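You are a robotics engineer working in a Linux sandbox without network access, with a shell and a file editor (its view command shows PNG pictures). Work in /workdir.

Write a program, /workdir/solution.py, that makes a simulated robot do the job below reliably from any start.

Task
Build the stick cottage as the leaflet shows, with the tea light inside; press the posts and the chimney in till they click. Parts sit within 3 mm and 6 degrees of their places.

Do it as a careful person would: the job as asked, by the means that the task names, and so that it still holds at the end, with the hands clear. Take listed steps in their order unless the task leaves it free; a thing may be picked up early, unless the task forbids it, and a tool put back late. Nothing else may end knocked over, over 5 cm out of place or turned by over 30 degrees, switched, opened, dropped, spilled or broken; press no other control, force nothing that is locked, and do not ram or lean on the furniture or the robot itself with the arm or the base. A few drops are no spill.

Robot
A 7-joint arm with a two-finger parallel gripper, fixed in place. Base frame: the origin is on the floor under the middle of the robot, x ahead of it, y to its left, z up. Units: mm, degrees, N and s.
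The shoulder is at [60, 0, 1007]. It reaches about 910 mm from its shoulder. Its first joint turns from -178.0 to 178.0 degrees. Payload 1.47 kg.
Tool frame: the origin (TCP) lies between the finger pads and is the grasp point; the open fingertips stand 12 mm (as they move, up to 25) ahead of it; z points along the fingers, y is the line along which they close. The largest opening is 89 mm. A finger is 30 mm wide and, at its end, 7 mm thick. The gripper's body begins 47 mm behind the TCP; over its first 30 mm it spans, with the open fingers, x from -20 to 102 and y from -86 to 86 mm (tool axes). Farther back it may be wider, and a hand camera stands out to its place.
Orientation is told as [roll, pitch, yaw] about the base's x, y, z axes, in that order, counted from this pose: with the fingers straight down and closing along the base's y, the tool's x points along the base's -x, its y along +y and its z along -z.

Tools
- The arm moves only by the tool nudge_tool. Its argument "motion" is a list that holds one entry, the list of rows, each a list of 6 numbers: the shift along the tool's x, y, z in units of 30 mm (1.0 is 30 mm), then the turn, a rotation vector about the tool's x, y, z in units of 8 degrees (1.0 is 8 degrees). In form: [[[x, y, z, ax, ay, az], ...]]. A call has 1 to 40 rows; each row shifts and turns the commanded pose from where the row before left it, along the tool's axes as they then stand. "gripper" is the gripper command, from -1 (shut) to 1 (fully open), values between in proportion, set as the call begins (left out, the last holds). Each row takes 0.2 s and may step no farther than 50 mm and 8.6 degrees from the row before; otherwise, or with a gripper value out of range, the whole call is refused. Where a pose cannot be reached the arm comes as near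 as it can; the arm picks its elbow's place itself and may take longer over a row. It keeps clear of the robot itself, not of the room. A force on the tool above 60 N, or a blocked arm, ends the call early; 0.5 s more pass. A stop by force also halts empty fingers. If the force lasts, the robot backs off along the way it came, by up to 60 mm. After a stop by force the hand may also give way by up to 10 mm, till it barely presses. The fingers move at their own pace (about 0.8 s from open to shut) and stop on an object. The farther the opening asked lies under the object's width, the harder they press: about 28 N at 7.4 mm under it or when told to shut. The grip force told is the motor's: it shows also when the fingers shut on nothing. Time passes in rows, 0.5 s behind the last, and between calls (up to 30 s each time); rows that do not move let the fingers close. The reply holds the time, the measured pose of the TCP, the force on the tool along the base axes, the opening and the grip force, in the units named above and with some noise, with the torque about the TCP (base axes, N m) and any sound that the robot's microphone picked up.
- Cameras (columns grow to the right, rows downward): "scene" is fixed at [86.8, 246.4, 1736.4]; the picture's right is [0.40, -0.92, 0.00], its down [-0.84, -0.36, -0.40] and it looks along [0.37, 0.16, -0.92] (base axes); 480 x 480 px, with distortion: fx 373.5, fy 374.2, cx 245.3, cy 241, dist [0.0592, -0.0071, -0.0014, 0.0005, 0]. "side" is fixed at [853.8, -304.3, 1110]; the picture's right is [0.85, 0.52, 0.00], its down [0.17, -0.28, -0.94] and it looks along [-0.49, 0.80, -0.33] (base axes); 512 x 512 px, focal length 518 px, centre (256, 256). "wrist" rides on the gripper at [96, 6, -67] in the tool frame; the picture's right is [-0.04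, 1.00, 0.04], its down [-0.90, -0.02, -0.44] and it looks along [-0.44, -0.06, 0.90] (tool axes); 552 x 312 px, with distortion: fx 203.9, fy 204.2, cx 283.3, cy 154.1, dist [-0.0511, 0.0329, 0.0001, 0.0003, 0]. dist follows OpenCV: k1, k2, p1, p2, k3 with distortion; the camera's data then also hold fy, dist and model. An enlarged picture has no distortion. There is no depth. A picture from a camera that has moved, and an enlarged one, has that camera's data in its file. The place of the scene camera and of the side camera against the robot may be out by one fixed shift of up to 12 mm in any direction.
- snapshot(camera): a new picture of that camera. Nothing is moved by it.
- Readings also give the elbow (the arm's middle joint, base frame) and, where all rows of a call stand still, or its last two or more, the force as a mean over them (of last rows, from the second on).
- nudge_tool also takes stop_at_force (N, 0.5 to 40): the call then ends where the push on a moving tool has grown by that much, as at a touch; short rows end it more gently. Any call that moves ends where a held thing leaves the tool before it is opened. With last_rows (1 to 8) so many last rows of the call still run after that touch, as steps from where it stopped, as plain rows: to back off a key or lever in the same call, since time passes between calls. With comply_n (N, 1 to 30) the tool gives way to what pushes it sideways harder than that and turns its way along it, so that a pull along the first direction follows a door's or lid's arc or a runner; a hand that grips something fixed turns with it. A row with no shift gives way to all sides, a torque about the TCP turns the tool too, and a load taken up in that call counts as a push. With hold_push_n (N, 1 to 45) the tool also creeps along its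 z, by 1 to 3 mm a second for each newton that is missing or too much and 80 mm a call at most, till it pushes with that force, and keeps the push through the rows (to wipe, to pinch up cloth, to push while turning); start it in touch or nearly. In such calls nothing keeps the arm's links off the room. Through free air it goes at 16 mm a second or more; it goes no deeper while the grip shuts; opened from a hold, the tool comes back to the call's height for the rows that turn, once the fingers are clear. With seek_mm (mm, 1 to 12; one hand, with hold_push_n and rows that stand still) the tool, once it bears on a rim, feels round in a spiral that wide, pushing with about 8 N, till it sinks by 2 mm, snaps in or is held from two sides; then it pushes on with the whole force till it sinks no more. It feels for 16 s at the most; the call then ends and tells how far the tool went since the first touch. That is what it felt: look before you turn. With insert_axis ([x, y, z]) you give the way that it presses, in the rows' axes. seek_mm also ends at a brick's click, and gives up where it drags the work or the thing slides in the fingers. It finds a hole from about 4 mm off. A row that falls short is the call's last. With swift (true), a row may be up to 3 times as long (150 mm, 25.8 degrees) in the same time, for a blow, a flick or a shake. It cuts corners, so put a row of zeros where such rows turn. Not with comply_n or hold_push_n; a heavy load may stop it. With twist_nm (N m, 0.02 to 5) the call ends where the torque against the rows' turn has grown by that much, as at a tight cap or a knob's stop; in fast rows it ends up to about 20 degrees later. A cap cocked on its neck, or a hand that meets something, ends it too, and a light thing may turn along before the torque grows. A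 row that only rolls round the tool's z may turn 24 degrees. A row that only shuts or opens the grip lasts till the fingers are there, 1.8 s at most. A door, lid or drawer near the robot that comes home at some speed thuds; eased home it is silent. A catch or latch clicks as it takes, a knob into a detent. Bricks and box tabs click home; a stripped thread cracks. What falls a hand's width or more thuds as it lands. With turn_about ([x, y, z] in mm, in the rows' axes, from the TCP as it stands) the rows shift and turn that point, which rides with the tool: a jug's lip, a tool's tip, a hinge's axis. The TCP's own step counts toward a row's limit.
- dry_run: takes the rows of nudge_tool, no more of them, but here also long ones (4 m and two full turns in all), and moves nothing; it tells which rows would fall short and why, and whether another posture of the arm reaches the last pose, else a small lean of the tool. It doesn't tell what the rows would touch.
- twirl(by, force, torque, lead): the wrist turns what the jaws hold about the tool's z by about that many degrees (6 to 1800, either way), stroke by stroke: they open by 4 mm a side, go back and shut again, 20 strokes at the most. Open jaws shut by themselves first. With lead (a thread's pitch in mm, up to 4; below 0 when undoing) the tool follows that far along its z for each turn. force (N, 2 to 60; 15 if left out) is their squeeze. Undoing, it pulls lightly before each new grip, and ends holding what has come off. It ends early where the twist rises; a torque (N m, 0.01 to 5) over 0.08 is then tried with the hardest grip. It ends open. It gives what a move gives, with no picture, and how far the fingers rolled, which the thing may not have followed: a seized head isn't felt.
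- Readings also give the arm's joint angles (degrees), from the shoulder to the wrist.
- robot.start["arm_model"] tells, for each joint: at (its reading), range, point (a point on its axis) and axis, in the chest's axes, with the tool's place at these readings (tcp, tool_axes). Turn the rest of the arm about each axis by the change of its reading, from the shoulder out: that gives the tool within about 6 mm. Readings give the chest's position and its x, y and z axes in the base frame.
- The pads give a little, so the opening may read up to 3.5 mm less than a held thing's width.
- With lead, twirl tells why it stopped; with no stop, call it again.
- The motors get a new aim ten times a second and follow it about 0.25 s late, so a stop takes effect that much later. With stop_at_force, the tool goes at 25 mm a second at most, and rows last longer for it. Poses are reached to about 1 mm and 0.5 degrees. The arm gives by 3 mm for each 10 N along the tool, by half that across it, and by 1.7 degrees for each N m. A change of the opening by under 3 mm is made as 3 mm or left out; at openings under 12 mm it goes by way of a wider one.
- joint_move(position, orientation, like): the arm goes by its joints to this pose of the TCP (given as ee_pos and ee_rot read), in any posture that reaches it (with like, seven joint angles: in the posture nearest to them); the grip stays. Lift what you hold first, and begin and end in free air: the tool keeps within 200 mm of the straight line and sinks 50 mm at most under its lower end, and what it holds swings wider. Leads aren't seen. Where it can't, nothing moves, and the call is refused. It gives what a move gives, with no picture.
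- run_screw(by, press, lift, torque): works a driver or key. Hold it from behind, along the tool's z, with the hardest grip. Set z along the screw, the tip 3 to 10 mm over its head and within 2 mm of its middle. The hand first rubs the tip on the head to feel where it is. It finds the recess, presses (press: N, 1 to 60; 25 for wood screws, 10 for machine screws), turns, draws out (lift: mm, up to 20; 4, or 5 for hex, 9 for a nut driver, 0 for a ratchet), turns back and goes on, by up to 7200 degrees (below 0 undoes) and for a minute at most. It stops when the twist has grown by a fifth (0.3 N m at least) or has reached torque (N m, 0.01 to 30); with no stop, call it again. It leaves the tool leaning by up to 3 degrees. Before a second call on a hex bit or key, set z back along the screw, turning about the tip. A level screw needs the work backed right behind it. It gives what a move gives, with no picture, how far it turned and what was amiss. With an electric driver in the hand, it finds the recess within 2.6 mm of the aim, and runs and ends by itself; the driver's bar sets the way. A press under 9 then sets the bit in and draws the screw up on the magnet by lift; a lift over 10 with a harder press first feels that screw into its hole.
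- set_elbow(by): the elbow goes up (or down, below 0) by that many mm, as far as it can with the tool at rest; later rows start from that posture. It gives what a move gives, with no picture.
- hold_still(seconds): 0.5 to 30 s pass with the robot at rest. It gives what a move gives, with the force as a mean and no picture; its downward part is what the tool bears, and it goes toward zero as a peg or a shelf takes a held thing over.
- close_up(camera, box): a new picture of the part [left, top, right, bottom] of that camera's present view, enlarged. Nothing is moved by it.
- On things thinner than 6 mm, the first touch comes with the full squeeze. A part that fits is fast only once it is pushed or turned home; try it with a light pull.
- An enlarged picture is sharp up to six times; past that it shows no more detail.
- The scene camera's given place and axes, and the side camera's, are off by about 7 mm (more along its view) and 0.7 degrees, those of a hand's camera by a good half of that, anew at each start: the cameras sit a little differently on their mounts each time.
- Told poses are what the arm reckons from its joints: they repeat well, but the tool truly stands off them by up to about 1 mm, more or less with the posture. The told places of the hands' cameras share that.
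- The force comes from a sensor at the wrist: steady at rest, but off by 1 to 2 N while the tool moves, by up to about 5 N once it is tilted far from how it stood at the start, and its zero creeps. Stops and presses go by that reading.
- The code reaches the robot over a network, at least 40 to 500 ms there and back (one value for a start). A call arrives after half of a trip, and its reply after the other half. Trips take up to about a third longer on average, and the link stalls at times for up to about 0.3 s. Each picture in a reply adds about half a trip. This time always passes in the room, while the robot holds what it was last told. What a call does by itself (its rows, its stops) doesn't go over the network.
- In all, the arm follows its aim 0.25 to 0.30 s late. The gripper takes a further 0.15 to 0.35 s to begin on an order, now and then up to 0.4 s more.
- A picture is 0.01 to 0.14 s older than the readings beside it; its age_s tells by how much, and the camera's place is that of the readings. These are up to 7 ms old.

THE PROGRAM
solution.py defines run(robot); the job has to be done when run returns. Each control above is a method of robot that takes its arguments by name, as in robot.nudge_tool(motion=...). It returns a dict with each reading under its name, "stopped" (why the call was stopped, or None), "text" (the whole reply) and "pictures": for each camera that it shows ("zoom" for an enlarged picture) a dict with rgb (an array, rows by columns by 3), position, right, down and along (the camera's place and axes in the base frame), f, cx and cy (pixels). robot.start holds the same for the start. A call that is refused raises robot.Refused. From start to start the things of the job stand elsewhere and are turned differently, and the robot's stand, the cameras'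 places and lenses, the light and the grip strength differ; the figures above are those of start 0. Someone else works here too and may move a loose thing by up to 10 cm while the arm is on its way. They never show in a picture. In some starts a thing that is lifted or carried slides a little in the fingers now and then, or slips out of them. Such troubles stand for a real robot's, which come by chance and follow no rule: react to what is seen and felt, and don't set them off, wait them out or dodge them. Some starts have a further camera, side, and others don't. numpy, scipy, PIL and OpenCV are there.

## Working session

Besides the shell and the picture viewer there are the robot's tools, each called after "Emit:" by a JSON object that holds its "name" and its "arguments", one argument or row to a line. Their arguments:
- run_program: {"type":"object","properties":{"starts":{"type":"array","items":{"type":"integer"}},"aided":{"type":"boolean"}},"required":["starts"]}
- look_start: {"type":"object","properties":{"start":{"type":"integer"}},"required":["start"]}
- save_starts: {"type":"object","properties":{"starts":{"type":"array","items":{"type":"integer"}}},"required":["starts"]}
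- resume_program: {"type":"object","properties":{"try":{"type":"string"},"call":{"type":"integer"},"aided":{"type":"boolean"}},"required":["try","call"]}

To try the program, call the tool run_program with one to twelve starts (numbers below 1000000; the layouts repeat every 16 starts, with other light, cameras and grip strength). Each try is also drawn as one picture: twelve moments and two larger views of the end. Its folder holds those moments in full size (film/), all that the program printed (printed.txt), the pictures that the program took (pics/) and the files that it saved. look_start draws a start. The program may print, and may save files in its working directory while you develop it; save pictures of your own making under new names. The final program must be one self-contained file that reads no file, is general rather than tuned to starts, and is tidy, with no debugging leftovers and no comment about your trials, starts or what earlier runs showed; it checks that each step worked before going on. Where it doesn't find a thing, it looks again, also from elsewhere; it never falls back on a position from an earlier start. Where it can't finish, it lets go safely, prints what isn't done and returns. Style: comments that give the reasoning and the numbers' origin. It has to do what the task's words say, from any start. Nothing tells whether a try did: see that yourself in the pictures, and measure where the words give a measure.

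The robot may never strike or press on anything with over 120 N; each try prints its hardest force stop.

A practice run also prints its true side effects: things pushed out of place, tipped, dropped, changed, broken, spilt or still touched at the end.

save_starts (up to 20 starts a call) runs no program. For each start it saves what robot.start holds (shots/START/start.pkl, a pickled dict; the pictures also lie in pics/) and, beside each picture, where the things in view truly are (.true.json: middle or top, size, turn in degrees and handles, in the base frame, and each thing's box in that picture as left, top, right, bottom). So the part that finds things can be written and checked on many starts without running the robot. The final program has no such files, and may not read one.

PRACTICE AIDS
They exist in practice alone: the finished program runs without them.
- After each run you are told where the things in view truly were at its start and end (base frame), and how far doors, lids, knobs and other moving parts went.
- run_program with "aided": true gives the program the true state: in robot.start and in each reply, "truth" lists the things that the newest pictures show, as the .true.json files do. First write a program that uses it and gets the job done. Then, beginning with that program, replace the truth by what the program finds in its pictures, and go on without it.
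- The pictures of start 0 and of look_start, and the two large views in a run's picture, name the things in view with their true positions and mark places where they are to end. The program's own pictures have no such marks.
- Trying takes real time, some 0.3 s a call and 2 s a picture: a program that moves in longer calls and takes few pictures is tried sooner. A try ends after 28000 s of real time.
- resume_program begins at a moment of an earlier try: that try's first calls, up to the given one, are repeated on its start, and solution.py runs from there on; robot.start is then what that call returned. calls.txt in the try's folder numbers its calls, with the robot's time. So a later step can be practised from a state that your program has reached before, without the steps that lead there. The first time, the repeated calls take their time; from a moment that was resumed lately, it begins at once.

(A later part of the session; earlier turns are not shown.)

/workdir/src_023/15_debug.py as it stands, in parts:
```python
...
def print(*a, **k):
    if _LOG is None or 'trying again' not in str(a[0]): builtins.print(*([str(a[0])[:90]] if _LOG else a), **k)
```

View /workdir/runs/024_start411/film.png

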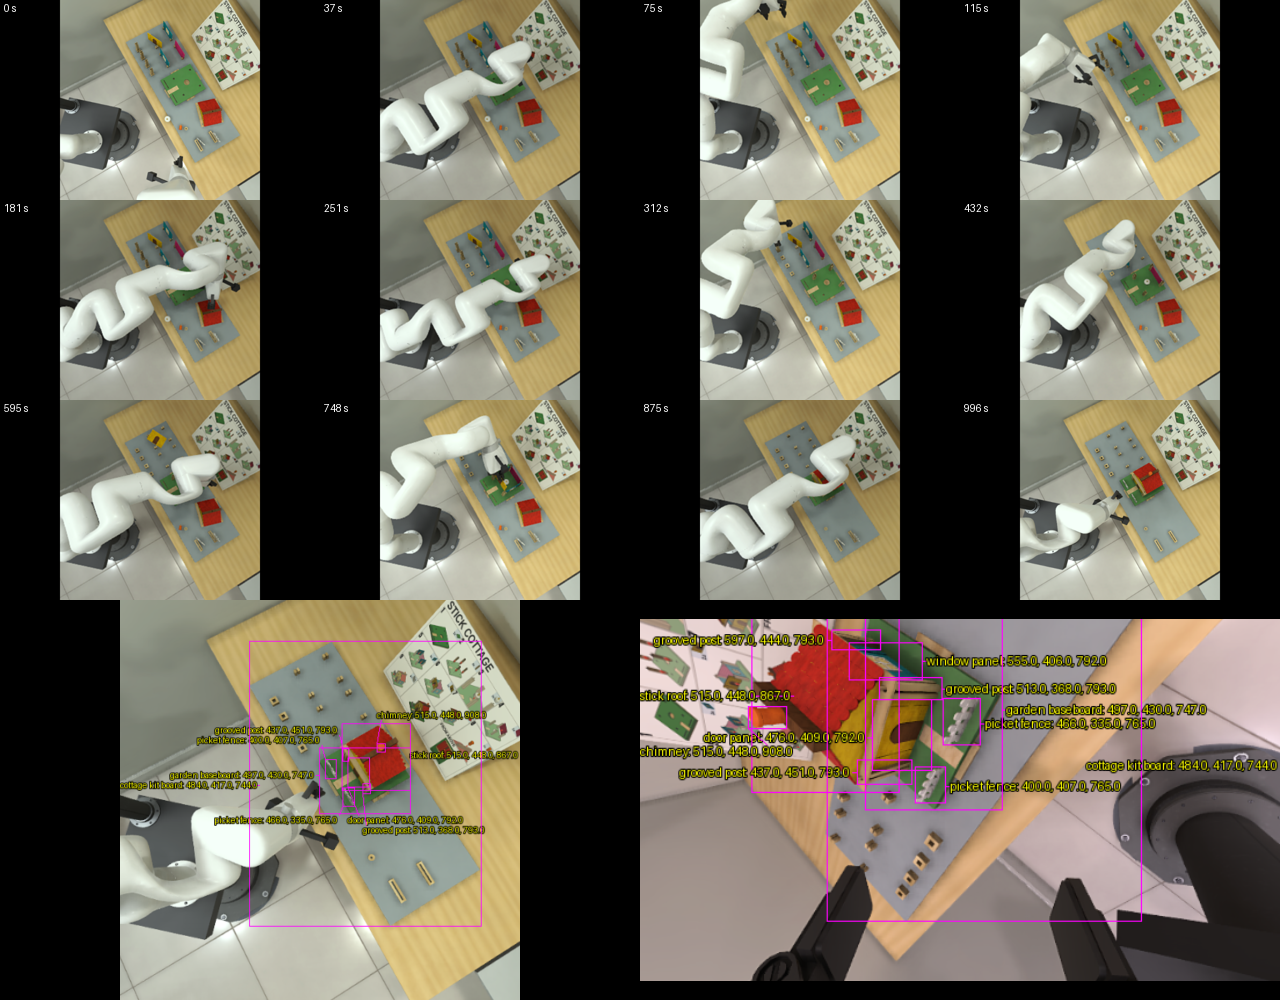

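```bash
cd /workdir && ls runs/024_start411 runs/024_start411/film; ls runs/024_start411/pics | wc -l; cat runs/024_start411/printed.txt; sed -n 100,420p src/80_builder.py
```

```text
runs/024_start411:
calls.txt
film
film.png
pics
printed.txt
solution.py

runs/024_start411/film:
00_0s.png
01_37s.png
02_75s.png
03_115s.png
04_181s.png
05_251s.png
06_312s.png
07_432s.png
08_595s.png
09_748s.png
10_875s.png
11_996s.png
426
step 5 (window panel): the window panel doesn't come free; trying again
step 3 (tea light): the tea light has left its place; doing it again
step 4 (plain wall): the plain wall has left its place; doing it again
step 6 (door panel): the door panel isn't where it was; trying again
The cottage is built.
        pick = part.pose @ plan.taking
        self.approach(pick, backed_off(pick, HOVER), plan.approach)
        self.confirm(part, views)
        pick = part.pose @ plan.taking
        # Better that the fingertips brush the floor than that they pass over a thin part; the arm gives.
        pick = raised(pick, -np.clip(2 - self.scene.floor_room(pick, plan.width), 0, 1.5))
        arm.move(backed_off(pick, 40), rest=0)
        if arm.move(pick, step=5, touch=5) and gap(arm.tool, pick)[0] > 4:
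            self.shunned.append(pick)
            part.lose()
            raise Mishap(f"the hand met something on its way to the {part.name}")
        try:
            self.confirm(part, views)   # someone may have moved it meanwhile
        except Mishap:   # or a finger has only nudged it: then a new picture finds it close by
            part.pose = part.last_seen
            self.confirm(part, [], (2, 2, 2, 4, 4, 4))
        # Closing centres the part and turns it to the pads; in their plane it stays as it was seen.
        miss = offset(np.eye(4), inv(part.pose @ plan.taking) @ arm.tool) * (1, 0, 1, 0, 1, 0)
        with suppress(Mishap):   # whatever goes wrong here shows in the opening
            arm.set_opening(0)
        # A part taken askew may turn all the way only once it is off the ground.
        if not max(1, plan.width - 4.5) < arm.opening < plan.width + 4 + 0.3 * gap(plan.taking, plan.hold)[1]:
            self.shunned.append(pick)
            part.lose()
            arm.set_opening(plan.approach)
            raise Mishap(f"the fingers didn't close on the {part.name}")
        self.grasped = inv(plan.hold @ nudged(np.eye(4), miss))
        arm.held, arm.in_hand, part.fallen = part, self.grasped, False
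        if arm.move(raised(arm.aim, max(30, part.kind.entry + 4)), step=5, touch=15):
            self.shunned.append(pick)
            self.let_go(plan.approach)
            raise Mishap(f"the {part.name} doesn't come free")
        arm.clicked = False

    def lower(self, tool, entry):
        """Go down to this pose, easing over chamfers and through tight grooves. Gives how far short the tool ends."""
        arm, foot = self.arm, self.arm.in_hand[:3, 3]

        def short():
            return apply(arm.tool, foot) - apply(tool, foot)

        for _ in range(12):
            inside = short()[2] < entry - 10   # grooves rub with up to 4 N
            if not arm.move(shift(*short()[:2], -2) @ tool, step=4 if inside else 2.5, touch=7 if inside else 3):
                break
            if short()[2] < 2.5 or arm.push(6, arm.tool[2, 3] - 3) or short()[2] < 2.5:
                break
        note('lowered', short())  #DBG
        return short()[2]

    def put(self, plan, host, seat, press=False):
        """Set the held part into a seat on the host, and let go."""
        arm, part = self.arm, self.arm.held
        entry = part.kind.entry * self.scene.scale

        def tool(height):
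            return raised(host.pose @ seat @ plan.spin @ inv(arm.in_hand), height)

        self.approach(tool(plan.short), tool(entry + 22))
        # If it doesn't go in where it is seen to belong, try round about: most of all along the pads.
        for along, across in ((0, 0), (0, 0), (1.6, 0), (-1.6, 0), (0, 1), (0, -1), (3.5, 0), (-3.5, 0)):
            self.check_hold()
            if arm.move(tool(entry + 8), step=5, touch=5) and gap(arm.tool, tool(entry + 8))[0] > 2:
                raise Mishap(f"the {part.name} meets something before it should")
            self.check_host(host)
            aside = pose(unit(np.cross(arm.tool[:3, 1], UP)) * along + arm.tool[:3, 1] * across)
            arm.poise(aside @ tool(entry + 3))
            short = self.lower(tool(plan.short), entry - plan.short)
            if short < np.clip(entry - plan.short - 3, 2.5, 9):   # past the rim, if perhaps held lower than seen
                if press and not plan.short:   # any farther, and the part is only sliding in the fingers
                    arm.push(30, arm.tool[2, 3] - max(2.5, short))
                return self.let_go(plan.release, host.pose @ seat @ plan.spin)
            # A part that jams well inside rights itself once it is let go; pulling at it would lift the baseboard.
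            over = short + plan.short
            if over < entry - 20 or arm.move(raised(arm.aim, entry + 22 - over), step=5, touch=5):
                return self.let_go(plan.release)
        self.shunned.append(tool(plan.short))
        raise Mishap(f"the {part.name} doesn't go in")

    def let_go(self, opening, expected=None):
        """Open the fingers, draw back and see how the part has settled."""
        arm, part, views = self.arm, self.arm.held, []
        part.pose = arm.tool @ arm.in_hand if expected is None else expected
        arm.held = arm.in_hand = None
        arm.set_opening(opening)
        views.append(arm.look(part.corners))
        arm.move(backed_off(arm.aim, HOVER), step=12)
        self.confirm(part, views, (1, 1, 3, 2, 2, 3))

    def press_home(self, part):
        """Press a part that stands proud in its seat from above, with the fingertips."""
        arm, scene = self.arm, self.scene
        height, opening = part.kind.crown
        top, planner = apply(part.pose, (0, 0, height * scene.scale)), Planner(arm, scene, part, self.shunned)
        options = []
        for side in range(0, 360, 90) if part.kind.folds > 2 else (90, 270):   # across a thin part, not along it
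            T = pose(top + fingertip(opening) * UP, hand_facing(heading(part.pose[:3, 0]) + side))
            if room(planner.points, T, opening) > 2 and (q := arm.posture(arm.eased(T, None))) is not None:
                options.append((strain(q) + np.abs(q - arm.joints).max() / 60 + 100 * planner.is_shunned(T), side, T))
        if not options:
            return False
        T = min(options)[2]
        self.approach(T, raised(T, 25))
        arm.set_opening(opening)
        arm.poise(raised(T, 12))
        if arm.move(raised(T, -part.kind.entry), step=2.5, touch=3 if part.kind.clicks else 8) and part.kind.clicks:
            with suppress(Mishap):   # far out, the arm gives up a little sooner
                arm.push(47, arm.tool[2, 3] - 6)   # no push fit takes over 42 N
        part.pose = raised(part.pose, arm.tool[2, 3] - T[2, 3])
        arm.move(raised(arm.aim, HOVER), step=12)
        self.confirm(part, [], (1, 1, 3, 2, 2, 3))
        return True

    def shove(self, part, planner):
        """Push a part that lies too hemmed in to be taken into the open, with the shut fingertips."""
        arm = self.arm
        if (found := planner.shove()) is None:
            raise Hopeless(f"there is no way to get at the {part.name} as it lies")
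        T, by = found
        note('DRAG', part.name, by, float(slant(T)))  #DBG
        self.shunned.append(T)
        self.approach(T, raised(T, 30), 0)
        part.lose()
        arm.move(raised(T, -6), step=3, touch=3)
        arm.move(pose(by + 0.5 * UP) @ arm.tool, step=5, touch=6)
        arm.move(pose(HOVER * UP - 5 * unit(by)) @ arm.tool, step=12)

    def bring(self, part, host, seat):
        """Move the part to its seat, or, where no single hold will do, to where it can be taken anew."""
        scene, goal = self.scene, host.pose @ seat
        planner = Planner(self.arm, scene, part, self.shunned)
        may_drop = part.kind.entry - 6   # it is guided once it is 6 mm in
        keep('plan', index=scene.parts.index(part), poses=[p.pose for p in scene.parts], seated=[p.seated for p in scene.parts], goal=goal, base=scene.base.pose, n=getattr(self.arm.robot, 'n', 0), shunned=self.shunned, leaflet=scene.leaflet)  #DBG
        plan, direct = planner.plan(part.pose, goal, may_drop), True
        cost = plan.cost if plan else np.inf
        if cost > EASY and (detour := planner.detour(part.pose, goal, may_drop, cost)) is not None:
            host, seat, plan, direct = scene.holders, inv(scene.holders.pose) @ detour[0], detour[1], False
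        if plan is None:
            return self.shove(part, planner)
        note('PLAN', part.name, direct, plan.cost, 'slant', float(slant(part.pose @ plan.taking)), float(slant(host.pose @ seat @ plan.spin @ plan.hold)), 'askew', gap(plan.taking, plan.hold)[1], 'short', plan.short, 'w', plan.width)  #DBG
        for T in (part.pose @ plan.taking, host.pose @ seat @ plan.spin @ plan.hold):
            if not self.arm.can_assume(T):
                self.shunned.append(T)
                raise NoWay("the arm would meet the robot's body")
        self.take(part, plan)
        return self.put(plan, host, seat, press=direct and part.kind.clicks)

    def recover(self):
        """After a mishap: get the fingers empty without dropping anything, and the hand clear."""
        arm, part = self.arm, self.arm.held
        if part is not None:
            arm.follow([arm.aim], rest=3)   # on nothing, the fingers will have shut by now
            if arm.opening > 1:
                return self.lay_down()
            part.pose, part.fallen = arm.tool @ arm.in_hand, True
            arm.held = arm.in_hand = None
            part.lose()
        if self.scene.floor_room(arm.tool, arm.opening) < 130:
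            arm.move(backed_off(arm.aim, HOVER), step=12)

    def lay_down(self):
        """Put the held part down gently: at a waystation if this hold allows one, else as it hangs, on a free spot."""
        arm, part = self.arm, self.arm.held
        planner = Planner(arm, self.scene, part)
        options = []
        for station, spin in itertools.product(planner.waystations(), part.kind.spins):
            T = station @ spin @ inv(arm.in_hand)
            if (slant(T) < 80 and (berth := planner.berth(T, arm.opening, 5))
                    and (q := planner.posture(T, inv(arm.in_hand), 20)) is not None):
                options.append((slant_cost(T) + berth[0] + strain(q), len(options), T, berth[1]))
        hanging = apply(arm.tool @ arm.in_hand, part.shape.hull)
        options = [option[2:] for option in sorted(options)[:4]]
        options += [(pose(at - (*hanging.mean(0)[:2], hanging[:, 2].min())) @ arm.tool, arm.opening + 12)
                    for at in planner.free_spots()]
        for T, opening in options:
            with suppress(NoWay):
                self.approach(T, raised(T, 50))
                arm.poise(raised(T, 45))   # it may hang lower than is known
                arm.move(raised(T, -15), step=3, touch=3)
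                return self.let_go(opening)
        arm.move(raised(arm.aim, self.scene.levels[0] - hanging[:, 2].min()), step=5, touch=4)
        return self.let_go(arm.opening + 12)

    # Steps -------------------------------------------------------------------

    def proud(self, part, goal):
        """How far the part stands up out of its seat; infinite if it isn't in it. The task allows 3 mm and
        6 degrees, of which a little is left for the measurement."""
        miss = part.middle - apply(goal, part.shape.middle)
        turned = angle(part.pose[:3, 2], goal[:3, 2])
        if part.kind.folds != ROUND:
            turned = min(gap(part.pose, goal @ spin)[1] for spin in part.kind.spins)
        note('sits', miss, float(turned)) if norm(miss[:2]) < 20 else None  #DBG
        return miss[2] if norm(miss[:2]) < 2.7 and turned < 5 and miss[2] < part.kind.entry - 3 else np.inf

    def carry_out(self, step):
        """Work at a step until its part is seen to sit. Gives the number of mishaps on the way."""
        arm, scene, self.shunned = self.arm, self.scene, []
        host = next(p for p in (scene.base, *scene.parts) if p.name == step.host)
        seat = pose(np.array(step.place) * scene.scale) @ turn(0, 0, step.yaw)
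        part, *spares = sorted((p for p in scene.parts if p.name == step.part and not p.seated),
                               key=lambda p: 0 if p.pose is None else gap(p.pose, host.pose @ seat)[0])
        note('STEP', step.part); self.dev_part = part  #DBG
        arm.clicked = troubled = False
        mishaps = presses = 0
        for _ in range(24):
            try:
                if troubled:
                    self.recover()
                if part.pose is None:
                    self.search(part, [host.pose @ seat, part.last_seen])
                troubled = False
                # A part that happens to fall into its seat is taken out and set in like any other.
                proud = np.inf if part.fallen else self.proud(part, host.pose @ seat)
                # A click is surer than the eye, and what has clicked must not be pulled at again.
                home = arm.clicked and gap(part.pose, host.pose @ seat)[0] < 10 if part.kind.clicks else proud < 2
                if home or (presses >= 2 and proud < 2.7):
                    if part.kind.clicks and not home:
                        print(f"{step}: it bears the full push, but no click was heard")
                    part.seated, self.used[step] = True, part
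                    return mishaps
                if proud < np.inf and presses < 2 and self.press_home(part):
                    presses += 1
                else:   # also where pressing hasn't helped
                    presses = 0
                    self.bring(part, host, seat)
            except Mishap as mishap:
                print(f"{step}: {mishap}; trying again")
                troubled, mishaps = True, mishaps + 1
                note('MISHAP', mishap)  #DBG
            except Hopeless:
                if not spares:
                    raise
                part, *spares = spares   # once the others of its kind are gone, this one may lie open
                note('MISHAP sibling')  #DBG
        raise Hopeless(f"the {part.name} won't go into its place")

    def inspect(self):
        """Look whether the parts that sit loosely are still in their places: steeply down between the walls or,
        once the roof is on, under its eaves. The step of one that is gone in two views has to be done again."""
        scene, parts = self.scene, list(self.used.values())
        corners = np.vstack([part.corners for part in parts])
        front, elevation = heading(-scene.base.pose[:3, 1]), 42 if any(part.kind is ROOF for part in parts) else 74
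        views = [self.arm.look(corners) for aside in (-35, 35)
                 if self.pilot.view_from(scene.base.middle + 50 * UP, front + aside, elevation, 330)]
        for step, part in list(self.used.items()):
            others = scene.things(part)
            T = fit(part.shape, part.pose, views, others, (1, 1, 0.3, 0.3, 0.3, 0.5), (2, 1, 0.6))[0]   # the kit creeps
            note('inspect', part.name, offset(part.pose, T))  #DBG
            if not part.kind.clicks and sum(belied(view, part.shape, T, others) for view in views) == 2:
                print(f"{step}: the {part.name} has left its place; doing it again")
                note('MISHAP left its place:', part.name)  #DBG
                part.seated = False
                part.lose()
                del self.used[step]

    def to_do(self):
        return [step for step in STEPS if step not in self.used]

    def build(self):
        """Take the steps in order. What stands is looked over after a mishap, and at the end."""
        self.survey()
        for _ in range(len(STEPS) + 5):
            if self.carry_out(self.to_do()[0]) or not self.to_do():
                self.inspect()
            if not self.to_do():
                return
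        raise Hopeless("parts keep leaving their places")
```

```bash
cd /workdir && awk 'NR>=330 && NR<=520' runs/024_start411/calls.txt | cut -c1-110 | head -200
```

```text
330 490.9 s nudge_tool
331 491.2 s close_up
332 492.4 s nudge_tool
333 495.3 s nudge_tool
334 495.6 s close_up
335 497.9 s nudge_tool
336 502.5 s nudge_tool
337 503.6 s set_elbow
338 504.0 s dry_run
339 508.1 s nudge_tool
340 508.3 s close_up
341 510.3 s nudge_tool
342 510.6 s close_up
343 512.2 s nudge_tool
344 513.6 s nudge_tool
345 515.0 s nudge_tool
346 516.6 s nudge_tool
347 518.0 s nudge_tool
348 519.4 s nudge_tool
349 520.9 s nudge_tool
350 522.1 s nudge_tool
351 524.1 s nudge_tool
352 524.5 s close_up
353 526.4 s nudge_tool
354 526.7 s close_up
355 528.4 s nudge_tool
356 532.4 s nudge_tool
357 533.8 s nudge_tool
358 535.3 s nudge_tool
359 536.6 s nudge_tool
360 539.9 s nudge_tool
361 541.3 s nudge_tool
362 542.8 s nudge_tool
363 544.2 s nudge_tool
364 545.5 s nudge_tool
365 547.1 s nudge_tool
366 547.4 s close_up
367 549.6 s nudge_tool
368 549.9 s close_up
369 550.6 s dry_run
370 552.2 s nudge_tool
371 555.2 s nudge_tool
372 555.6 s close_up
373 556.0 s dry_run
374 558.4 s nudge_tool
375 558.7 s close_up
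376 559.7 s dry_run
377 562.7 s nudge_tool
378 563.0 s close_up
379 563.4 s close_up
380 563.8 s close_up
381 564.3 s close_up
382 564.8 s dry_run
383 569.9 s nudge_tool
384 570.1 s close_up
385 570.6 s close_up
386 571.0 s close_up
387 571.4 s close_up
388 571.8 s dry_run
389 575.8 s nudge_tool
390 576.1 s close_up
391 576.5 s close_up
392 576.9 s close_up
393 577.4 s close_up
394 577.8 s dry_run
395 581.9 s nudge_tool
396 582.2 s close_up
397 582.6 s close_up
398 583.1 s close_up
399 583.5 s close_up
400 585.5 s dry_run
401 589.0 s nudge_tool
402 589.3 s close_up
403 589.7 s close_up
404 590.1 s close_up
405 590.6 s close_up
406 591.0 s dry_run
407 595.4 s nudge_tool
408 595.7 s close_up
409 596.2 s close_up
410 596.8 s close_up
411 597.2 s close_up
412 597.6 s dry_run
413 601.7 s nudge_tool
414 602.0 s close_up
415 602.4 s close_up
416 602.8 s close_up
417 603.2 s close_up
418 603.7 s dry_run
419 606.7 s nudge_tool
420 607.0 s close_up
421 607.5 s close_up
422 607.9 s close_up
423 608.2 s close_up
424 611.0 s dry_run
425 611.3 s dry_run
426 611.7 s dry_run
427 618.9 s nudge_tool
428 619.2 s close_up
429 621.5 s nudge_tool
430 622.9 s set_elbow
431 623.2 s dry_run
432 624.3 s nudge_tool
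433 627.4 s nudge_tool
434 627.6 s close_up
435 628.1 s close_up
436 628.5 s close_up
437 628.9 s close_up
438 629.4 s dry_run
439 634.4 s nudge_tool
440 634.7 s close_up
441 635.1 s close_up
442 635.5 s close_up
443 636.0 s close_up
444 636.5 s dry_run
445 640.6 s nudge_tool
446 640.9 s close_up
447 641.3 s close_up
448 641.7 s close_up
449 642.1 s close_up
450 643.4 s set_elbow
451 643.7 s dry_run
452 648.9 s nudge_tool
453 649.2 s close_up
454 649.6 s close_up
455 650.0 s close_up
456 650.4 s close_up
457 669.1 s dry_run
458 669.3 s dry_run
459 669.8 s dry_run
460 675.8 s nudge_tool
461 676.0 s close_up
462 678.0 s nudge_tool
463 681.6 s nudge_tool
464 682.0 s close_up
465 685.0 s nudge_tool
466 689.6 s nudge_tool
467 690.0 s dry_run
468 695.4 s nudge_tool
469 695.7 s close_up
470 698.3 s nudge_tool
471 698.6 s close_up
472 700.1 s nudge_tool
473 701.6 s nudge_tool
474 703.0 s nudge_tool
475 710.2 s nudge_tool
476 711.6 s nudge_tool
477 713.1 s nudge_tool
478 714.3 s nudge_tool
479 715.7 s nudge_tool
480 718.0 s nudge_tool
481 718.3 s close_up
482 720.5 s nudge_tool
483 720.8 s close_up
484 721.5 s dry_run
485 721.8 s dry_run
486 722.2 s dry_run
487 723.2 s nudge_tool
488 729.5 s nudge_tool
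489 729.8 s close_up
490 731.8 s nudge_tool
491 735.3 s nudge_tool
492 735.6 s close_up
493 738.0 s nudge_tool
494 742.7 s nudge_tool
495 743.0 s dry_run
496 747.5 s nudge_tool
497 747.7 s close_up
498 749.8 s nudge_tool
499 750.0 s close_up
500 751.7 s nudge_tool
501 753.1 s nudge_tool
502 754.5 s nudge_tool
503 759.1 s nudge_tool
504 760.5 s nudge_tool
505 762.0 s nudge_tool
506 763.2 s nudge_tool
507 766.2 s nudge_tool
508 768.1 s nudge_tool
509 768.4 s close_up
510 770.6 s nudge_tool
511 770.9 s close_up
512 772.5 s set_elbow
513 772.9 s dry_run
514 774.7 s nudge_tool
515 777.8 s nudge_tool
516 778.1 s close_up
517 778.5 s dry_run
518 780.7 s nudge_tool
519 781.0 s close_up
520 782.0 s dry_run
```

```bash
cd /workdir && ls runs/024_start411/pics | grep png | sed -n '95,175p' | tr '\n' ' '; echo; grep -n close_up runs/024_start411/calls.txt | awk '{print NR": "$1,$2}' | sed -n '100,150p' | tr '\n' ';'; sed -n 285,330p runs/024_start411/calls.txt | tr '\n' ';'; cat dev/show.py | head -40
```

```text
295_zoom.png 301_zoom.png 305_zoom.png 310_zoom.png 312_zoom.png 322_zoom.png 324_zoom.png 329_zoom.png 333_zoom.png 338_zoom.png 340_zoom.png 349_zoom.png 351_zoom.png 356_zoom.png 359_zoom.png 364_zoom.png 366_zoom.png 373_zoom.png 376_zoom.png 383_zoom.png 385_zoom.png 395_zoom.png 397_zoom.png 410_zoom.png 412_zoom.png 416_zoom.png 419_zoom.png 422_zoom.png 423_zoom.png 424_zoom.png 426_zoom.png 429_zoom.png 430_zoom.png 431_zoom.png 432_zoom.png 435_zoom.png 436_zoom.png 437_zoom.png 438_zoom.png 441_zoom.png 442_zoom.png 443_zoom.png 444_zoom.png 447_zoom.png 448_zoom.png 449_zoom.png 450_zoom.png 454_zoom.png 455_zoom.png 456_zoom.png 457_zoom.png 460_zoom.png 461_zoom.png 462_zoom.png 463_zoom.png 466_zoom.png 467_zoom.png 468_zoom.png 469_zoom.png 474_zoom.png 481_zoom.png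 482_zoom.png 483_zoom.png 484_zoom.png 487_zoom.png 488_zoom.png 489_zoom.png 490_zoom.png 493_zoom.png 494_zoom.png 495_zoom.png 496_zoom.png 500_zoom.png 501_zoom.png 502_zoom.png 503_zoom.png 509_zoom.png 512_zoom.png 517_zoom.png 519_zoom.png 530_zoom.png 
100: 293:293 432.2;101: 298:298 444.0;102: 300:300 446.2;103: 308:308 462.4;104: 310:310 464.9;105: 315:315 471.3;106: 318:318 475.7;107: 322:322 481.5;108: 324:324 484.0;109: 331:331 491.2;110: 334:334 495.6;111: 340:340 508.3;112: 342:342 510.6;113: 352:352 524.5;114: 354:354 526.7;115: 366:366 547.4;116: 368:368 549.9;117: 372:372 555.6;118: 375:375 558.7;119: 378:378 563.0;120: 379:379 563.4;121: 380:380 563.8;122: 381:381 564.3;123: 384:384 570.1;124: 385:385 570.6;125: 386:386 571.0;126: 387:387 571.4;127: 390:390 576.1;128: 391:391 576.5;129: 392:392 576.9;130: 393:393 577.4;131: 396:396 582.2;132: 397:397 582.6;133: 398:398 583.1;134: 399:399 583.5;135: 402:402 589.3;136: 403:403 589.7;137: 404:404 590.1;138: 405:405 590.6;139: 408:408 595.7;140: 409:409 596.2;141: 410:410 596.8;142: 411:411 597.2;143: 414:414 602.0;144: 415:415 602.4;145: 416:416 602.8;146: 417:417 603.2;147: 420:420 607.0;148: 421:421 607.5;149: 422:422 607.9;150: 423:423 608.2;285 422.7 s close_up;286 423.5 s dry_run;287 423.8 s dry_run;288 424.1 s dry_run;289 427.3 s nudge_tool;290 427.6 s close_up;291 429.0 s nudge_tool;292 431.8 s nudge_tool;293 432.2 s close_up;294 434.7 s nudge_tool;295 439.3 s nudge_tool;296 439.7 s dry_run;297 443.7 s nudge_tool;298 444.0 s close_up;299 445.9 s nudge_tool;300 446.2 s close_up;301 447.8 s nudge_tool;302 453.9 s nudge_tool;303 455.4 s nudge_tool;304 456.9 s nudge_tool;305 458.1 s nudge_tool;306 460.1 s nudge_tool;307 462.2 s nudge_tool;308 462.4 s close_up;309 464.6 s nudge_tool;310 464.9 s close_up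;311 465.8 s dry_run;312 466.1 s dry_run;313 466.4 s dry_run;314 471.0 s nudge_tool;315 471.3 s close_up;316 472.7 s nudge_tool;317 475.5 s nudge_tool;318 475.7 s close_up;319 477.6 s nudge_tool;320 479.6 s nudge_tool;321 481.3 s nudge_tool;322 481.5 s close_up;323 483.7 s nudge_tool;324 484.0 s close_up;325 486.2 s nudge_tool;326 486.7 s dry_run;327 487.0 s dry_run;328 488.2 s set_elbow;329 488.5 s dry_run;330 490.9 s nudge_tool;# usage: show.py rundir cols i j k ...
import sys; sys.path.insert(0,'/workdir/dev')
from lib import *
d=glob.glob('/workdir/runs/'+sys.argv[1])[0]; P=pics(d)
idx=[]
for a in sys.argv[3:]:
    if '-' in a[1:]: x,y=a.split('-'); idx+=list(range(int(x),min(int(y)+1,len(P))))
    else: idx.append(int(a))
ims=[]
for i in idx:
    im=np.ascontiguousarray(view_of(P[i]).raw[...,::-1]); cv2.putText(im,str(i),(5,20),0,.7,(0,0,255),2); ims.append(im)
mont(ims,'/workdir/v/show.png',int(sys.argv[2]))
```

```bash
cd /workdir && cat > dev/zs.py <<'E'
# usage: zs.py rundir cols width call call a-b ...   (close_up call numbers as in calls.txt)
import sys,glob,cv2,numpy as np
d=glob.glob('/workdir/runs/'+sys.argv[1])[0]
calls=[l.split() for l in open(d+'/calls.txt')]
cu=[(int(c[0]),c[1]) for c in calls if c[-1]=='close_up']
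fs=sorted(glob.glob(d+'/pics/*_zoom.png'),key=lambda f:int(f.split('/')[-1].split('_')[0]))
print(len(cu),len(fs))
want=set()
for a in sys.argv[4:]:
    if '-' in a: x,y=a.split('-'); want|=set(range(int(x),int(y)+1))
    else: want.add(int(a))
cols,w=int(sys.argv[2]),int(sys.argv[3]); h=int(w*0.75)
ims=[]
for (n,t),f in zip(cu,fs):
    if n in want:
        im=cv2.imread(f); s=min(w/im.shape[1],h/im.shape[0]); im=cv2.resize(im,None,fx=s,fy=s,interpolation=cv2.INTER_AREA)
        c=np.zeros((h+1,w+1,3),np.uint8); c[:im.shape[0],:im.shape[1]]=im
        cv2.putText(c,f'{n} {t}s',(4,16),0,.5,(0,0,255),2); ims.append(c)
while len(ims)%cols: ims.append(np.zeros_like(ims[0]))
cv2.imwrite('/workdir/v/zs.png',np.vstack([np.hstack(ims[i:i+cols]) for i in range(0,len(ims),cols)]))
E
python3 dev/zs.py 024_start411 5 340 308-376 378 384
```

```text
210 210
```

View /workdir/v/zs.png

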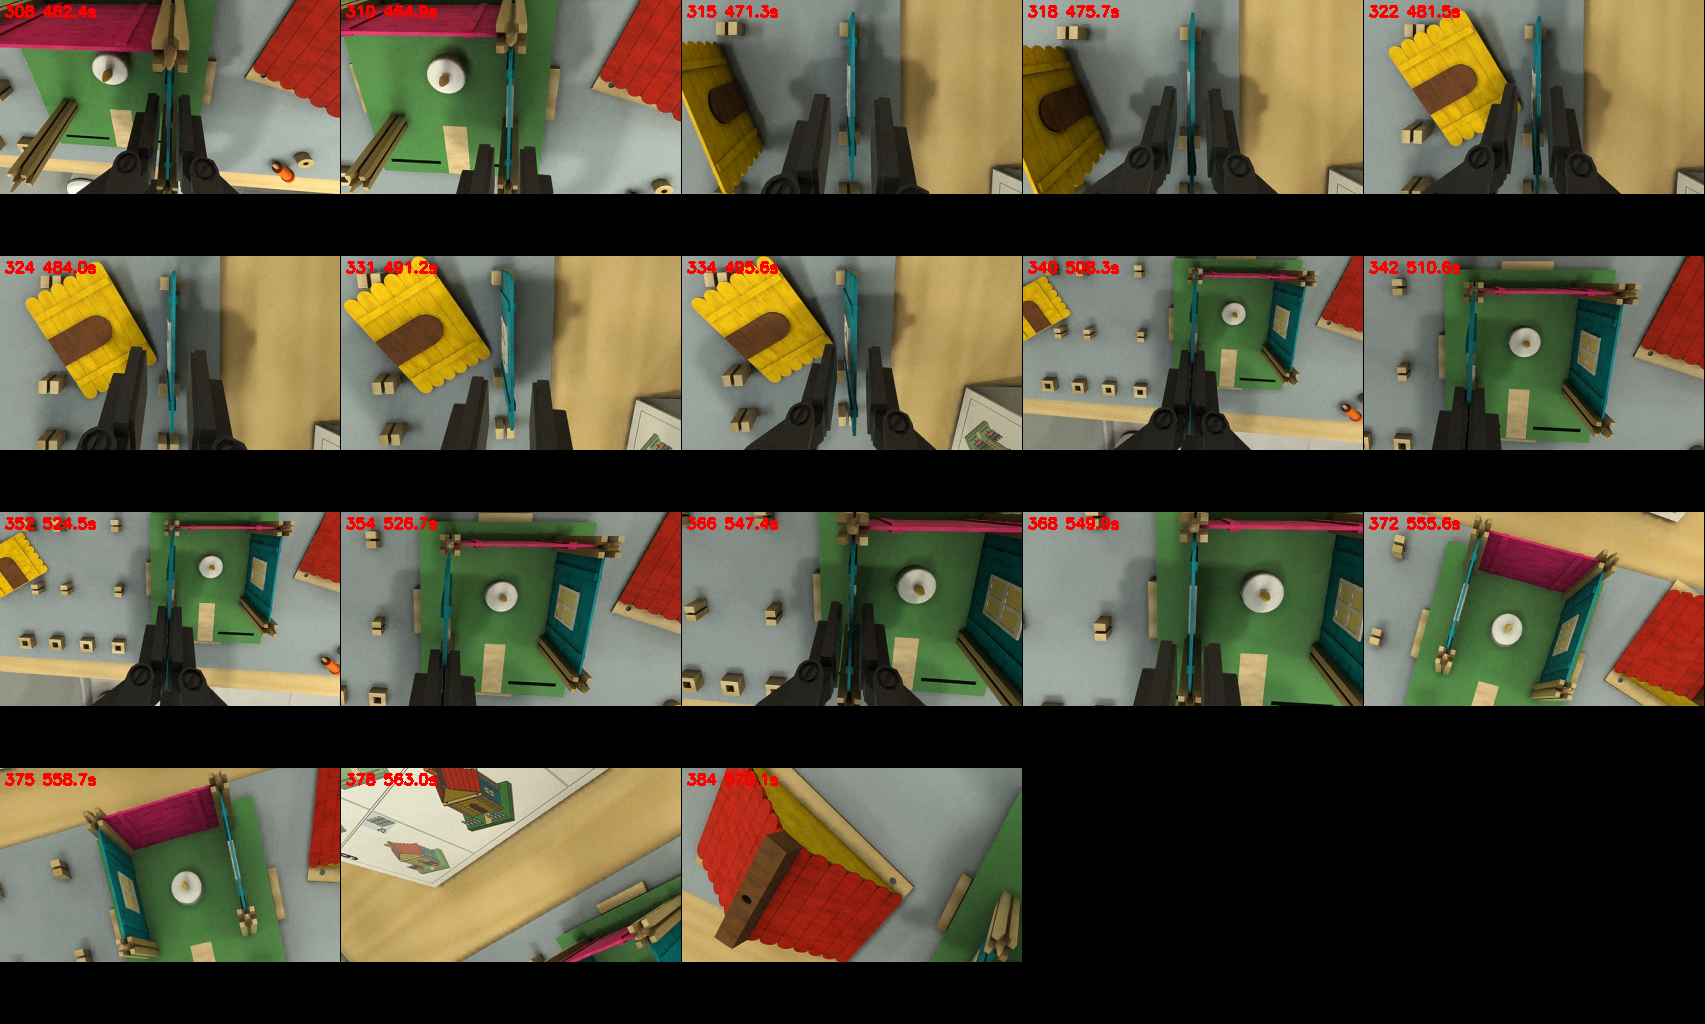

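```bash
cd /workdir && cp solution.py solution_024.py && cp -r src src_024 && python3 build.py && cat src/30_vision.py
```

```text
2241 lines
# ----------------------------------------------------------------------------
# Pictures, and fitting shapes to the edges in them.
# ----------------------------------------------------------------------------

# Hue (degrees) and saturation spans of the kit's paints, generous for changes of light.
PAINTS = {"green": (85, 160, 0.25, 1.1), "teal": (168, 203, 0.35, 1.1), "pink": (315, 358, 0.35, 1.1),
          "red": (346, 375, 0.55, 1.1), "orange": (11, 35, 0.6, 1.1), "yellow": (36, 60, 0.6, 1.1),
          "wood": (24, 50, 0.22, 0.64), "brown": (10, 35, 0.42, 0.76)}


def ramp(x, zero, one):
    return np.clip((x - zero) / (one - zero), 0, 1)


def likeness(rgb, colour):
    """How much each pixel looks like that paint, from 0 to 1."""
    hue, sat, value = cv2.split(cv2.cvtColor(rgb, cv2.COLOR_RGB2HSV))
    if colour == "white":
        blue = (rgb[..., 2] - rgb[..., 0]) / (value + 1)   # 0.1 on the grey kit board
        return ramp(sat, 0.2, 0.1) * ramp(blue, 0.075, 0.045) * ramp(value, 50, 70)
    low, high, pale, deep = PAINTS[colour]
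    away = np.abs(hue - (low + high) / 2)
    return (ramp(np.minimum(away, 360 - away) - (high - low) / 2, 3, -3) * ramp(value, 12, 28)
            * ramp(sat, pale - 0.05, pale + 0.05) * ramp(sat, deep + 0.05, deep - 0.05))


class View:
    """An enlarged picture (free of distortion) with its camera's place."""

    def __init__(self, picture, correction=np.eye(4), balance=1.0, hand=()):
        rgb = np.minimum(np.asarray(picture["rgb"]) * balance, 255 * np.min(balance))   # burnt-out white stays white
        self.image = cv2.GaussianBlur(np.uint16(rgb * 64), (0, 0), 0.7)   # in 64ths: half the memory of floats
        axes = np.array([picture["right"], picture["down"], picture["along"]], float).T
        self.told = pose(picture["position"], Rotation.from_matrix(axes).as_matrix())
        self.camera = self.told @ correction
        self.f = picture["f"]
        self.centre = np.array([picture["cx"], picture["cy"]]) - 0.5   # told from the first pixel's corner
        self.size = np.array(self.image.shape[1::-1])
        self.hand = list(hand)   # (shape, pose) of what rides on the arm and may hide things

    @property
    def eye(self):
        return self.camera[:3, 3]

    @property
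    def matrix(self):
        return np.c_[self.f * EX, self.f * EY, [*self.centre, 1]] @ inv(self.camera)[:3]

    def project(self, points):
        local = (points - self.eye) @ self.camera[:3, :3]
        return self.f * local[..., :2] / np.maximum(local[..., 2:], 1) + self.centre

    def rays(self, pixels):
        flat = (np.atleast_2d(pixels) - self.centre) / self.f
        return unit(np.c_[flat, np.ones(len(flat))] @ self.camera[:3, :3].T)

    def on_level(self, pixels, z):
        rays = self.rays(pixels)
        return self.eye + rays * (z - self.eye[2]) / np.minimum(rays[:, 2:], -1e-3)

    def holds(self, pixels, margin=0):
        return np.all((pixels >= margin) & (pixels <= self.size - 1 - margin), axis=-1)

    def grain(self, point):
        """The size of a pixel at that point, in mm."""
        return norm(point - self.eye) / self.f

    def silhouette(self, things, colour=None):
        """The pixels that these (shape, pose) cover, or cover in that paint. Later solids hide earlier ones."""
        covered = np.zeros(self.image.shape[:2], np.uint8)
        for shape, T in things:
            if colour is None or colour in shape.colours:
                image = np.zeros_like(covered)
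                for paint, corners in zip(shape.colours, (apply(T, solid) for solid in shape.solids)):
                    if np.min((corners - self.eye) @ self.camera[:3, 2]) > 5:
                        hull = cv2.convexHull(self.project(corners).round().astype(np.int32))
                        cv2.fillConvexPoly(image, hull, int(colour in (None, paint)))
                covered |= image
        return covered > 0

    def rgb(self, pixels=None):
        """The colours at a 2-D array of pixel positions, or all over."""
        return np.float32(self.image if pixels is None else sample(self.image, pixels)) / 64


def sample(image, pixels):
    """Interpolated values at a 2-D array of pixel positions."""
    pieces = np.array_split(np.float32(pixels), len(pixels) // 30000 + 1)   # remap takes 32767 rows at most
    return np.concatenate([cv2.remap(image, piece, None, cv2.INTER_LINEAR, borderMode=cv2.BORDER_REPLICATE)
                           for piece in pieces])


def first_hits(things, eye, points):
    """Along the sight lines to the points: distance, colour and index of the first thing met."""
    rays = unit(points - eye)
    nearest, colour, which = np.full(len(rays), np.inf), np.full(len(rays), "", "U8"), np.full(len(rays), -1)
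    for i, (shape, T) in enumerate(things):
        near = np.flatnonzero(norm(np.cross(rays, apply(T, shape.middle) - eye), axis=1) <= shape.radius)
        if len(near):
            t, c = shape.cast(apply(inv(T), eye), rays[near] @ T[:3, :3])
            won = t < nearest[near]
            nearest[near[won]], colour[near[won]], which[near[won]] = t[won], c[won], i
    return nearest, colour, which


@dataclass
class Outline:
    """Points on a shape's edges that show in a view."""
    points: np.ndarray    # in the shape's frame
    normals: np.ndarray   # in the picture, pointing off the material
    colours: np.ndarray
    rims: np.ndarray


def outline(view, shape, T, others=(), spacing=5):
    """Where the shape should show against another colour, and its holes' rims."""
    a, b, n1, n2, colours, rims = shape.edges
    eye = apply(inv(T), view.eye)
    facing1, facing2 = (np.sum(n * unit(eye - a), axis=1) for n in (n1, n2))
    shown = np.flatnonzero(np.where(rims, facing1 > 0.25, facing1 * facing2 < 0))
    lengths = np.minimum(norm(view.project(apply(T, a[shown])) - view.project(apply(T, b[shown])), axis=1), 2000)
    ends = np.cumsum(lengths)
    marks = np.arange(spacing / 2, ends[-1], spacing)
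    k = np.searchsorted(ends, marks)
    e = shown[k]
    local = b[e] + (a[e] - b[e]) * ((ends[k] - marks) / lengths[k])[:, None]
    inside = view.holds(view.project(apply(T, local)), 3)
    local, e = local[inside], e[inside]
    out = unit(np.cross(b[e] - a[e], local - eye))
    out *= np.sign(np.sum(out * np.where(rims[e, None], n2[e], n1[e] + n2[e]), axis=1))[:, None]
    points, out = apply(T, local), out @ T[:3, :3].T
    distance = norm(points - view.eye, axis=1)
    aside = out * (1.5 * distance / view.f)[:, None]   # a pixel and a half
    things = [(shape, T), *others, *view.hand]
    _, within, owner = first_hits(things, view.eye, points - aside / 2)
    reach, beyond, _ = first_hits(things, view.eye, points + aside)
    clear = first_hits(things, view.eye, points + aside / 30)[0] > distance - 0.5
    keep = clear & (owner == 0) & (within == colours[e]) & (rims[e] | (beyond != colours[e])) & (reach > distance - 6)
    normals = unit((out @ view.camera[:3, :3])[:, :2])
    return Outline(local[keep], normals[keep], colours[e][keep], rims[e][keep])


def find_edges(view, line, T, reach):
    """For each outline point the likeliest edge within reach (pixels) across it, and how good it is."""
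    start = view.project(apply(T, line.points))
    steps = np.arange(-np.ceil(reach) - 2, np.ceil(reach) + 2.1, 0.5)
    probes = start[:, None] + steps[:, None] * line.normals[:, None]
    rgb = view.rgb(probes)
    change = np.gradient(rgb, 0.5, axis=1)
    slope = np.where(line.rims[:, None], np.maximum(-change[..., 1], 0) * 1.5, norm(change, axis=2))
    like = np.zeros(slope.shape)
    for colour in set(line.colours):
        rows = line.colours == colour
        like[rows] = likeness(rgb[rows], colour)
    mid, before, after = slope[:, 4:-4], slope[:, 3:-5], slope[:, 5:-3]
    contrast = mid / (rgb[:, 4:-4].max(2) + 30)
    # The paint has to show just inside the edge and, except at a rim, to end there.
    paint = np.maximum(like[:, :-8], like[:, 2:-6]) * (1 - np.where(line.rims, 0, 0.75)[:, None] * like[:, 8:])
    quality = ((mid >= before) & (mid > after)) * ramp(contrast, 0.015, 0.07) * (0.1 + 0.9 * paint)
    best = (quality * (1 + contrast) * (1 - 0.5 * (steps[4:-4] / np.ceil(reach)) ** 2)).argmax(1)
    rows = np.arange(len(best))
    m, lo, hi = mid[rows, best], before[rows, best], after[rows, best]
    along = steps[4:-4][best] + np.clip(0.25 * (hi - lo) / np.maximum(2 * m - lo - hi, 1e-6), -0.25, 0.25)
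    return start + along[:, None] * line.normals, quality[rows, best]


def belied(view, shape, T, others):
    """Whether the view should show the shape at that pose and doesn't."""
    line = outline(view, shape, T, others)
    if len(line.points) < 20:
        return False
    quality = find_edges(view, line, T, max(2.5, 1 / view.grain(apply(T, shape.middle))))[1]
    note('   shown', float(np.mean(quality > 0.3)))  #DBG
    return np.mean(quality > 0.3) < 0.3


def fit(shape, T, views, others=(), slack=(5, 5, 5, 5, 5, 5), reaches=(4, 2, 1, 0.6), axes=np.eye(3)):
    """Move the shape until its outline lies on the edges in all views.

    slack is how far, along and about the given axes, the pose may be expected to lie from the first
    guess, and reaches are the search distances in mm, round by round. Gives
    the pose and the share of the outline that has a fitting edge within 0.4 mm or a pixel."""
    prior = T
    springs = np.kron(np.eye(2), axes) / slack
    stiffness = springs @ springs.T
    share = 0.0
    for reach in reaches:
        seen = []
        for view in views:
            grain = view.grain(apply(T, shape.middle))
            line = outline(view, shape, T, others, spacing=max(3, shape.radius / grain / 35))
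            if len(line.points) > 5:
                seen.append((view, line, grain, *find_edges(view, line, T, max(2.5, reach / grain))))
        if not seen:
            return T, 0.0
        for softness in (0.6, 0.4, 0.25, 0.25):
            normal, push = stiffness.copy(), -stiffness @ offset(prior, T)
            good = total = 0
            for view, line, grain, found, quality in seen:
                points = apply(T, line.points)
                pixels = view.project(points)
                miss = np.sum((found - pixels) * line.normals, axis=1) * grain
                depth = (points - view.eye) @ view.camera[:3, 2]
                pull = np.c_[line.normals * view.f, -np.sum(line.normals * (pixels - view.centre), axis=1)]
                pull = pull * (grain / depth)[:, None] @ view.camera[:3, :3].T
                J = np.c_[pull, np.radians(np.cross(points - T[:3, 3], pull))]
                # Neighbouring points err alike, so each counts as if it were good to 0.7 mm only.
                weight = quality / (1 + (miss / max(softness * reach, 0.5 * grain)) ** 2) ** 2 / 0.7 ** 2
                normal += J.T @ (J * weight[:, None])
                push += J.T @ (weight * miss)
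                good += np.sum(np.minimum(2 * quality, 1) * (np.abs(miss) < max(0.4, grain)))
                total += len(miss)
            T, share = nudged(T, np.linalg.solve(normal, push)), good / (total + 15)
    return T, share


def slide_on_pads(view, shape, tool, in_hand, others):
    """The shift and turn in the plane of the pads (tool frame) that best explains where a held part shows.

    The camera lies in that plane, so only the short edges that cross it tell anything, and they leave a slide
    along the line of sight open. All slides are tried, and of those that fit about as well the least is taken."""
    line = outline(view, shape, tool @ in_hand, others, spacing=1.5)
    points = apply(in_hand, line.points)
    way = unit(view.project(apply(tool, points + EX)) - view.project(apply(tool, points)))
    telling = np.flatnonzero(np.abs(np.sum(way * line.normals, axis=1)) > 0.6)
    telling = telling[~line.rims[telling]][::len(telling) // 120 + 1]
    steps = np.arange(-9, 9.1, 0.5)
    shifts = np.array([(x, 0, z) for x in steps for z in steps])
    on_pads, best, highest = shift(0, 0, 16), np.eye(4), -np.inf
    for by in (0, *np.outer((1, -1), (0.7, 1.4, 2.1, 3, 4, 5, 6, 8, 10, 13)).ravel()):
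        turned, evidence = on_pads @ turn(0, by, 0) @ inv(on_pads), np.zeros(len(shifts))
        for colour in set(line.colours[telling]):
            rows = telling[line.colours[telling] == colour]
            pixels = cv2.perspectiveTransform(apply(turned, points[rows]) + shifts[:, None], view.matrix @ tool)
            deep, within, inner, outer, beyond = (view.rgb(pixels + across * line.normals[rows])
                                                  for across in (-13, -4, -2, 2, 4))
            contrast = norm(inner - outer, axis=2) / (norm(inner + outer, axis=2) / 2 + 30)
            # A face that gleams looks grey; then the paint has to show farther in.
            gleam = ramp(within.min(2) / (within.max(2) + 1), 0.6, 0.75) * likeness(deep, colour)
            paint = np.maximum(likeness(within, colour), 0.85 * gleam) * (1 - 0.75 * likeness(beyond, colour))
            evidence += np.sum(contrast / (contrast + 0.08) * (0.25 + 0.75 * paint), axis=1) / (len(telling) + 5)
        merit = evidence - 0.02 * norm(shifts, axis=1) - 0.05 * abs(by) ** 0.7
        if merit.max() > highest:
            best, highest = pose(shifts[merit.argmax()]) @ turned, merit.max()
    note('   evidence', float(highest))  #DBG
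    return best


def see_hold(view, part, tool, in_hand, others):
    """How a held part lies in the tool frame: first how it has tipped toward either pad, then how it has slid."""
    hinge, top = unit(np.cross(EY, in_hand[:3, 2])), pose(apply(in_hand, part.shape.high * UP))
    fits = []
    for by in range(-part.kind.wobble, part.kind.wobble + 1, 3):
        guess = tool @ top @ turn(*hinge * by) @ inv(top) @ in_hand
        T, share = fit(part.shape, guess, [view], others, (0.05, 0.5, 0.05, 1.5, 0.05, 1.5), (2, 1, 0.6), tool[:3, :3])
        fits.append((share - 0.012 * abs(by), inv(tool) @ T))
    in_hand = max(fits, key=lambda found: found[0])[1]
    return slide_on_pads(view, part.shape, tool, in_hand, others) @ in_hand
```

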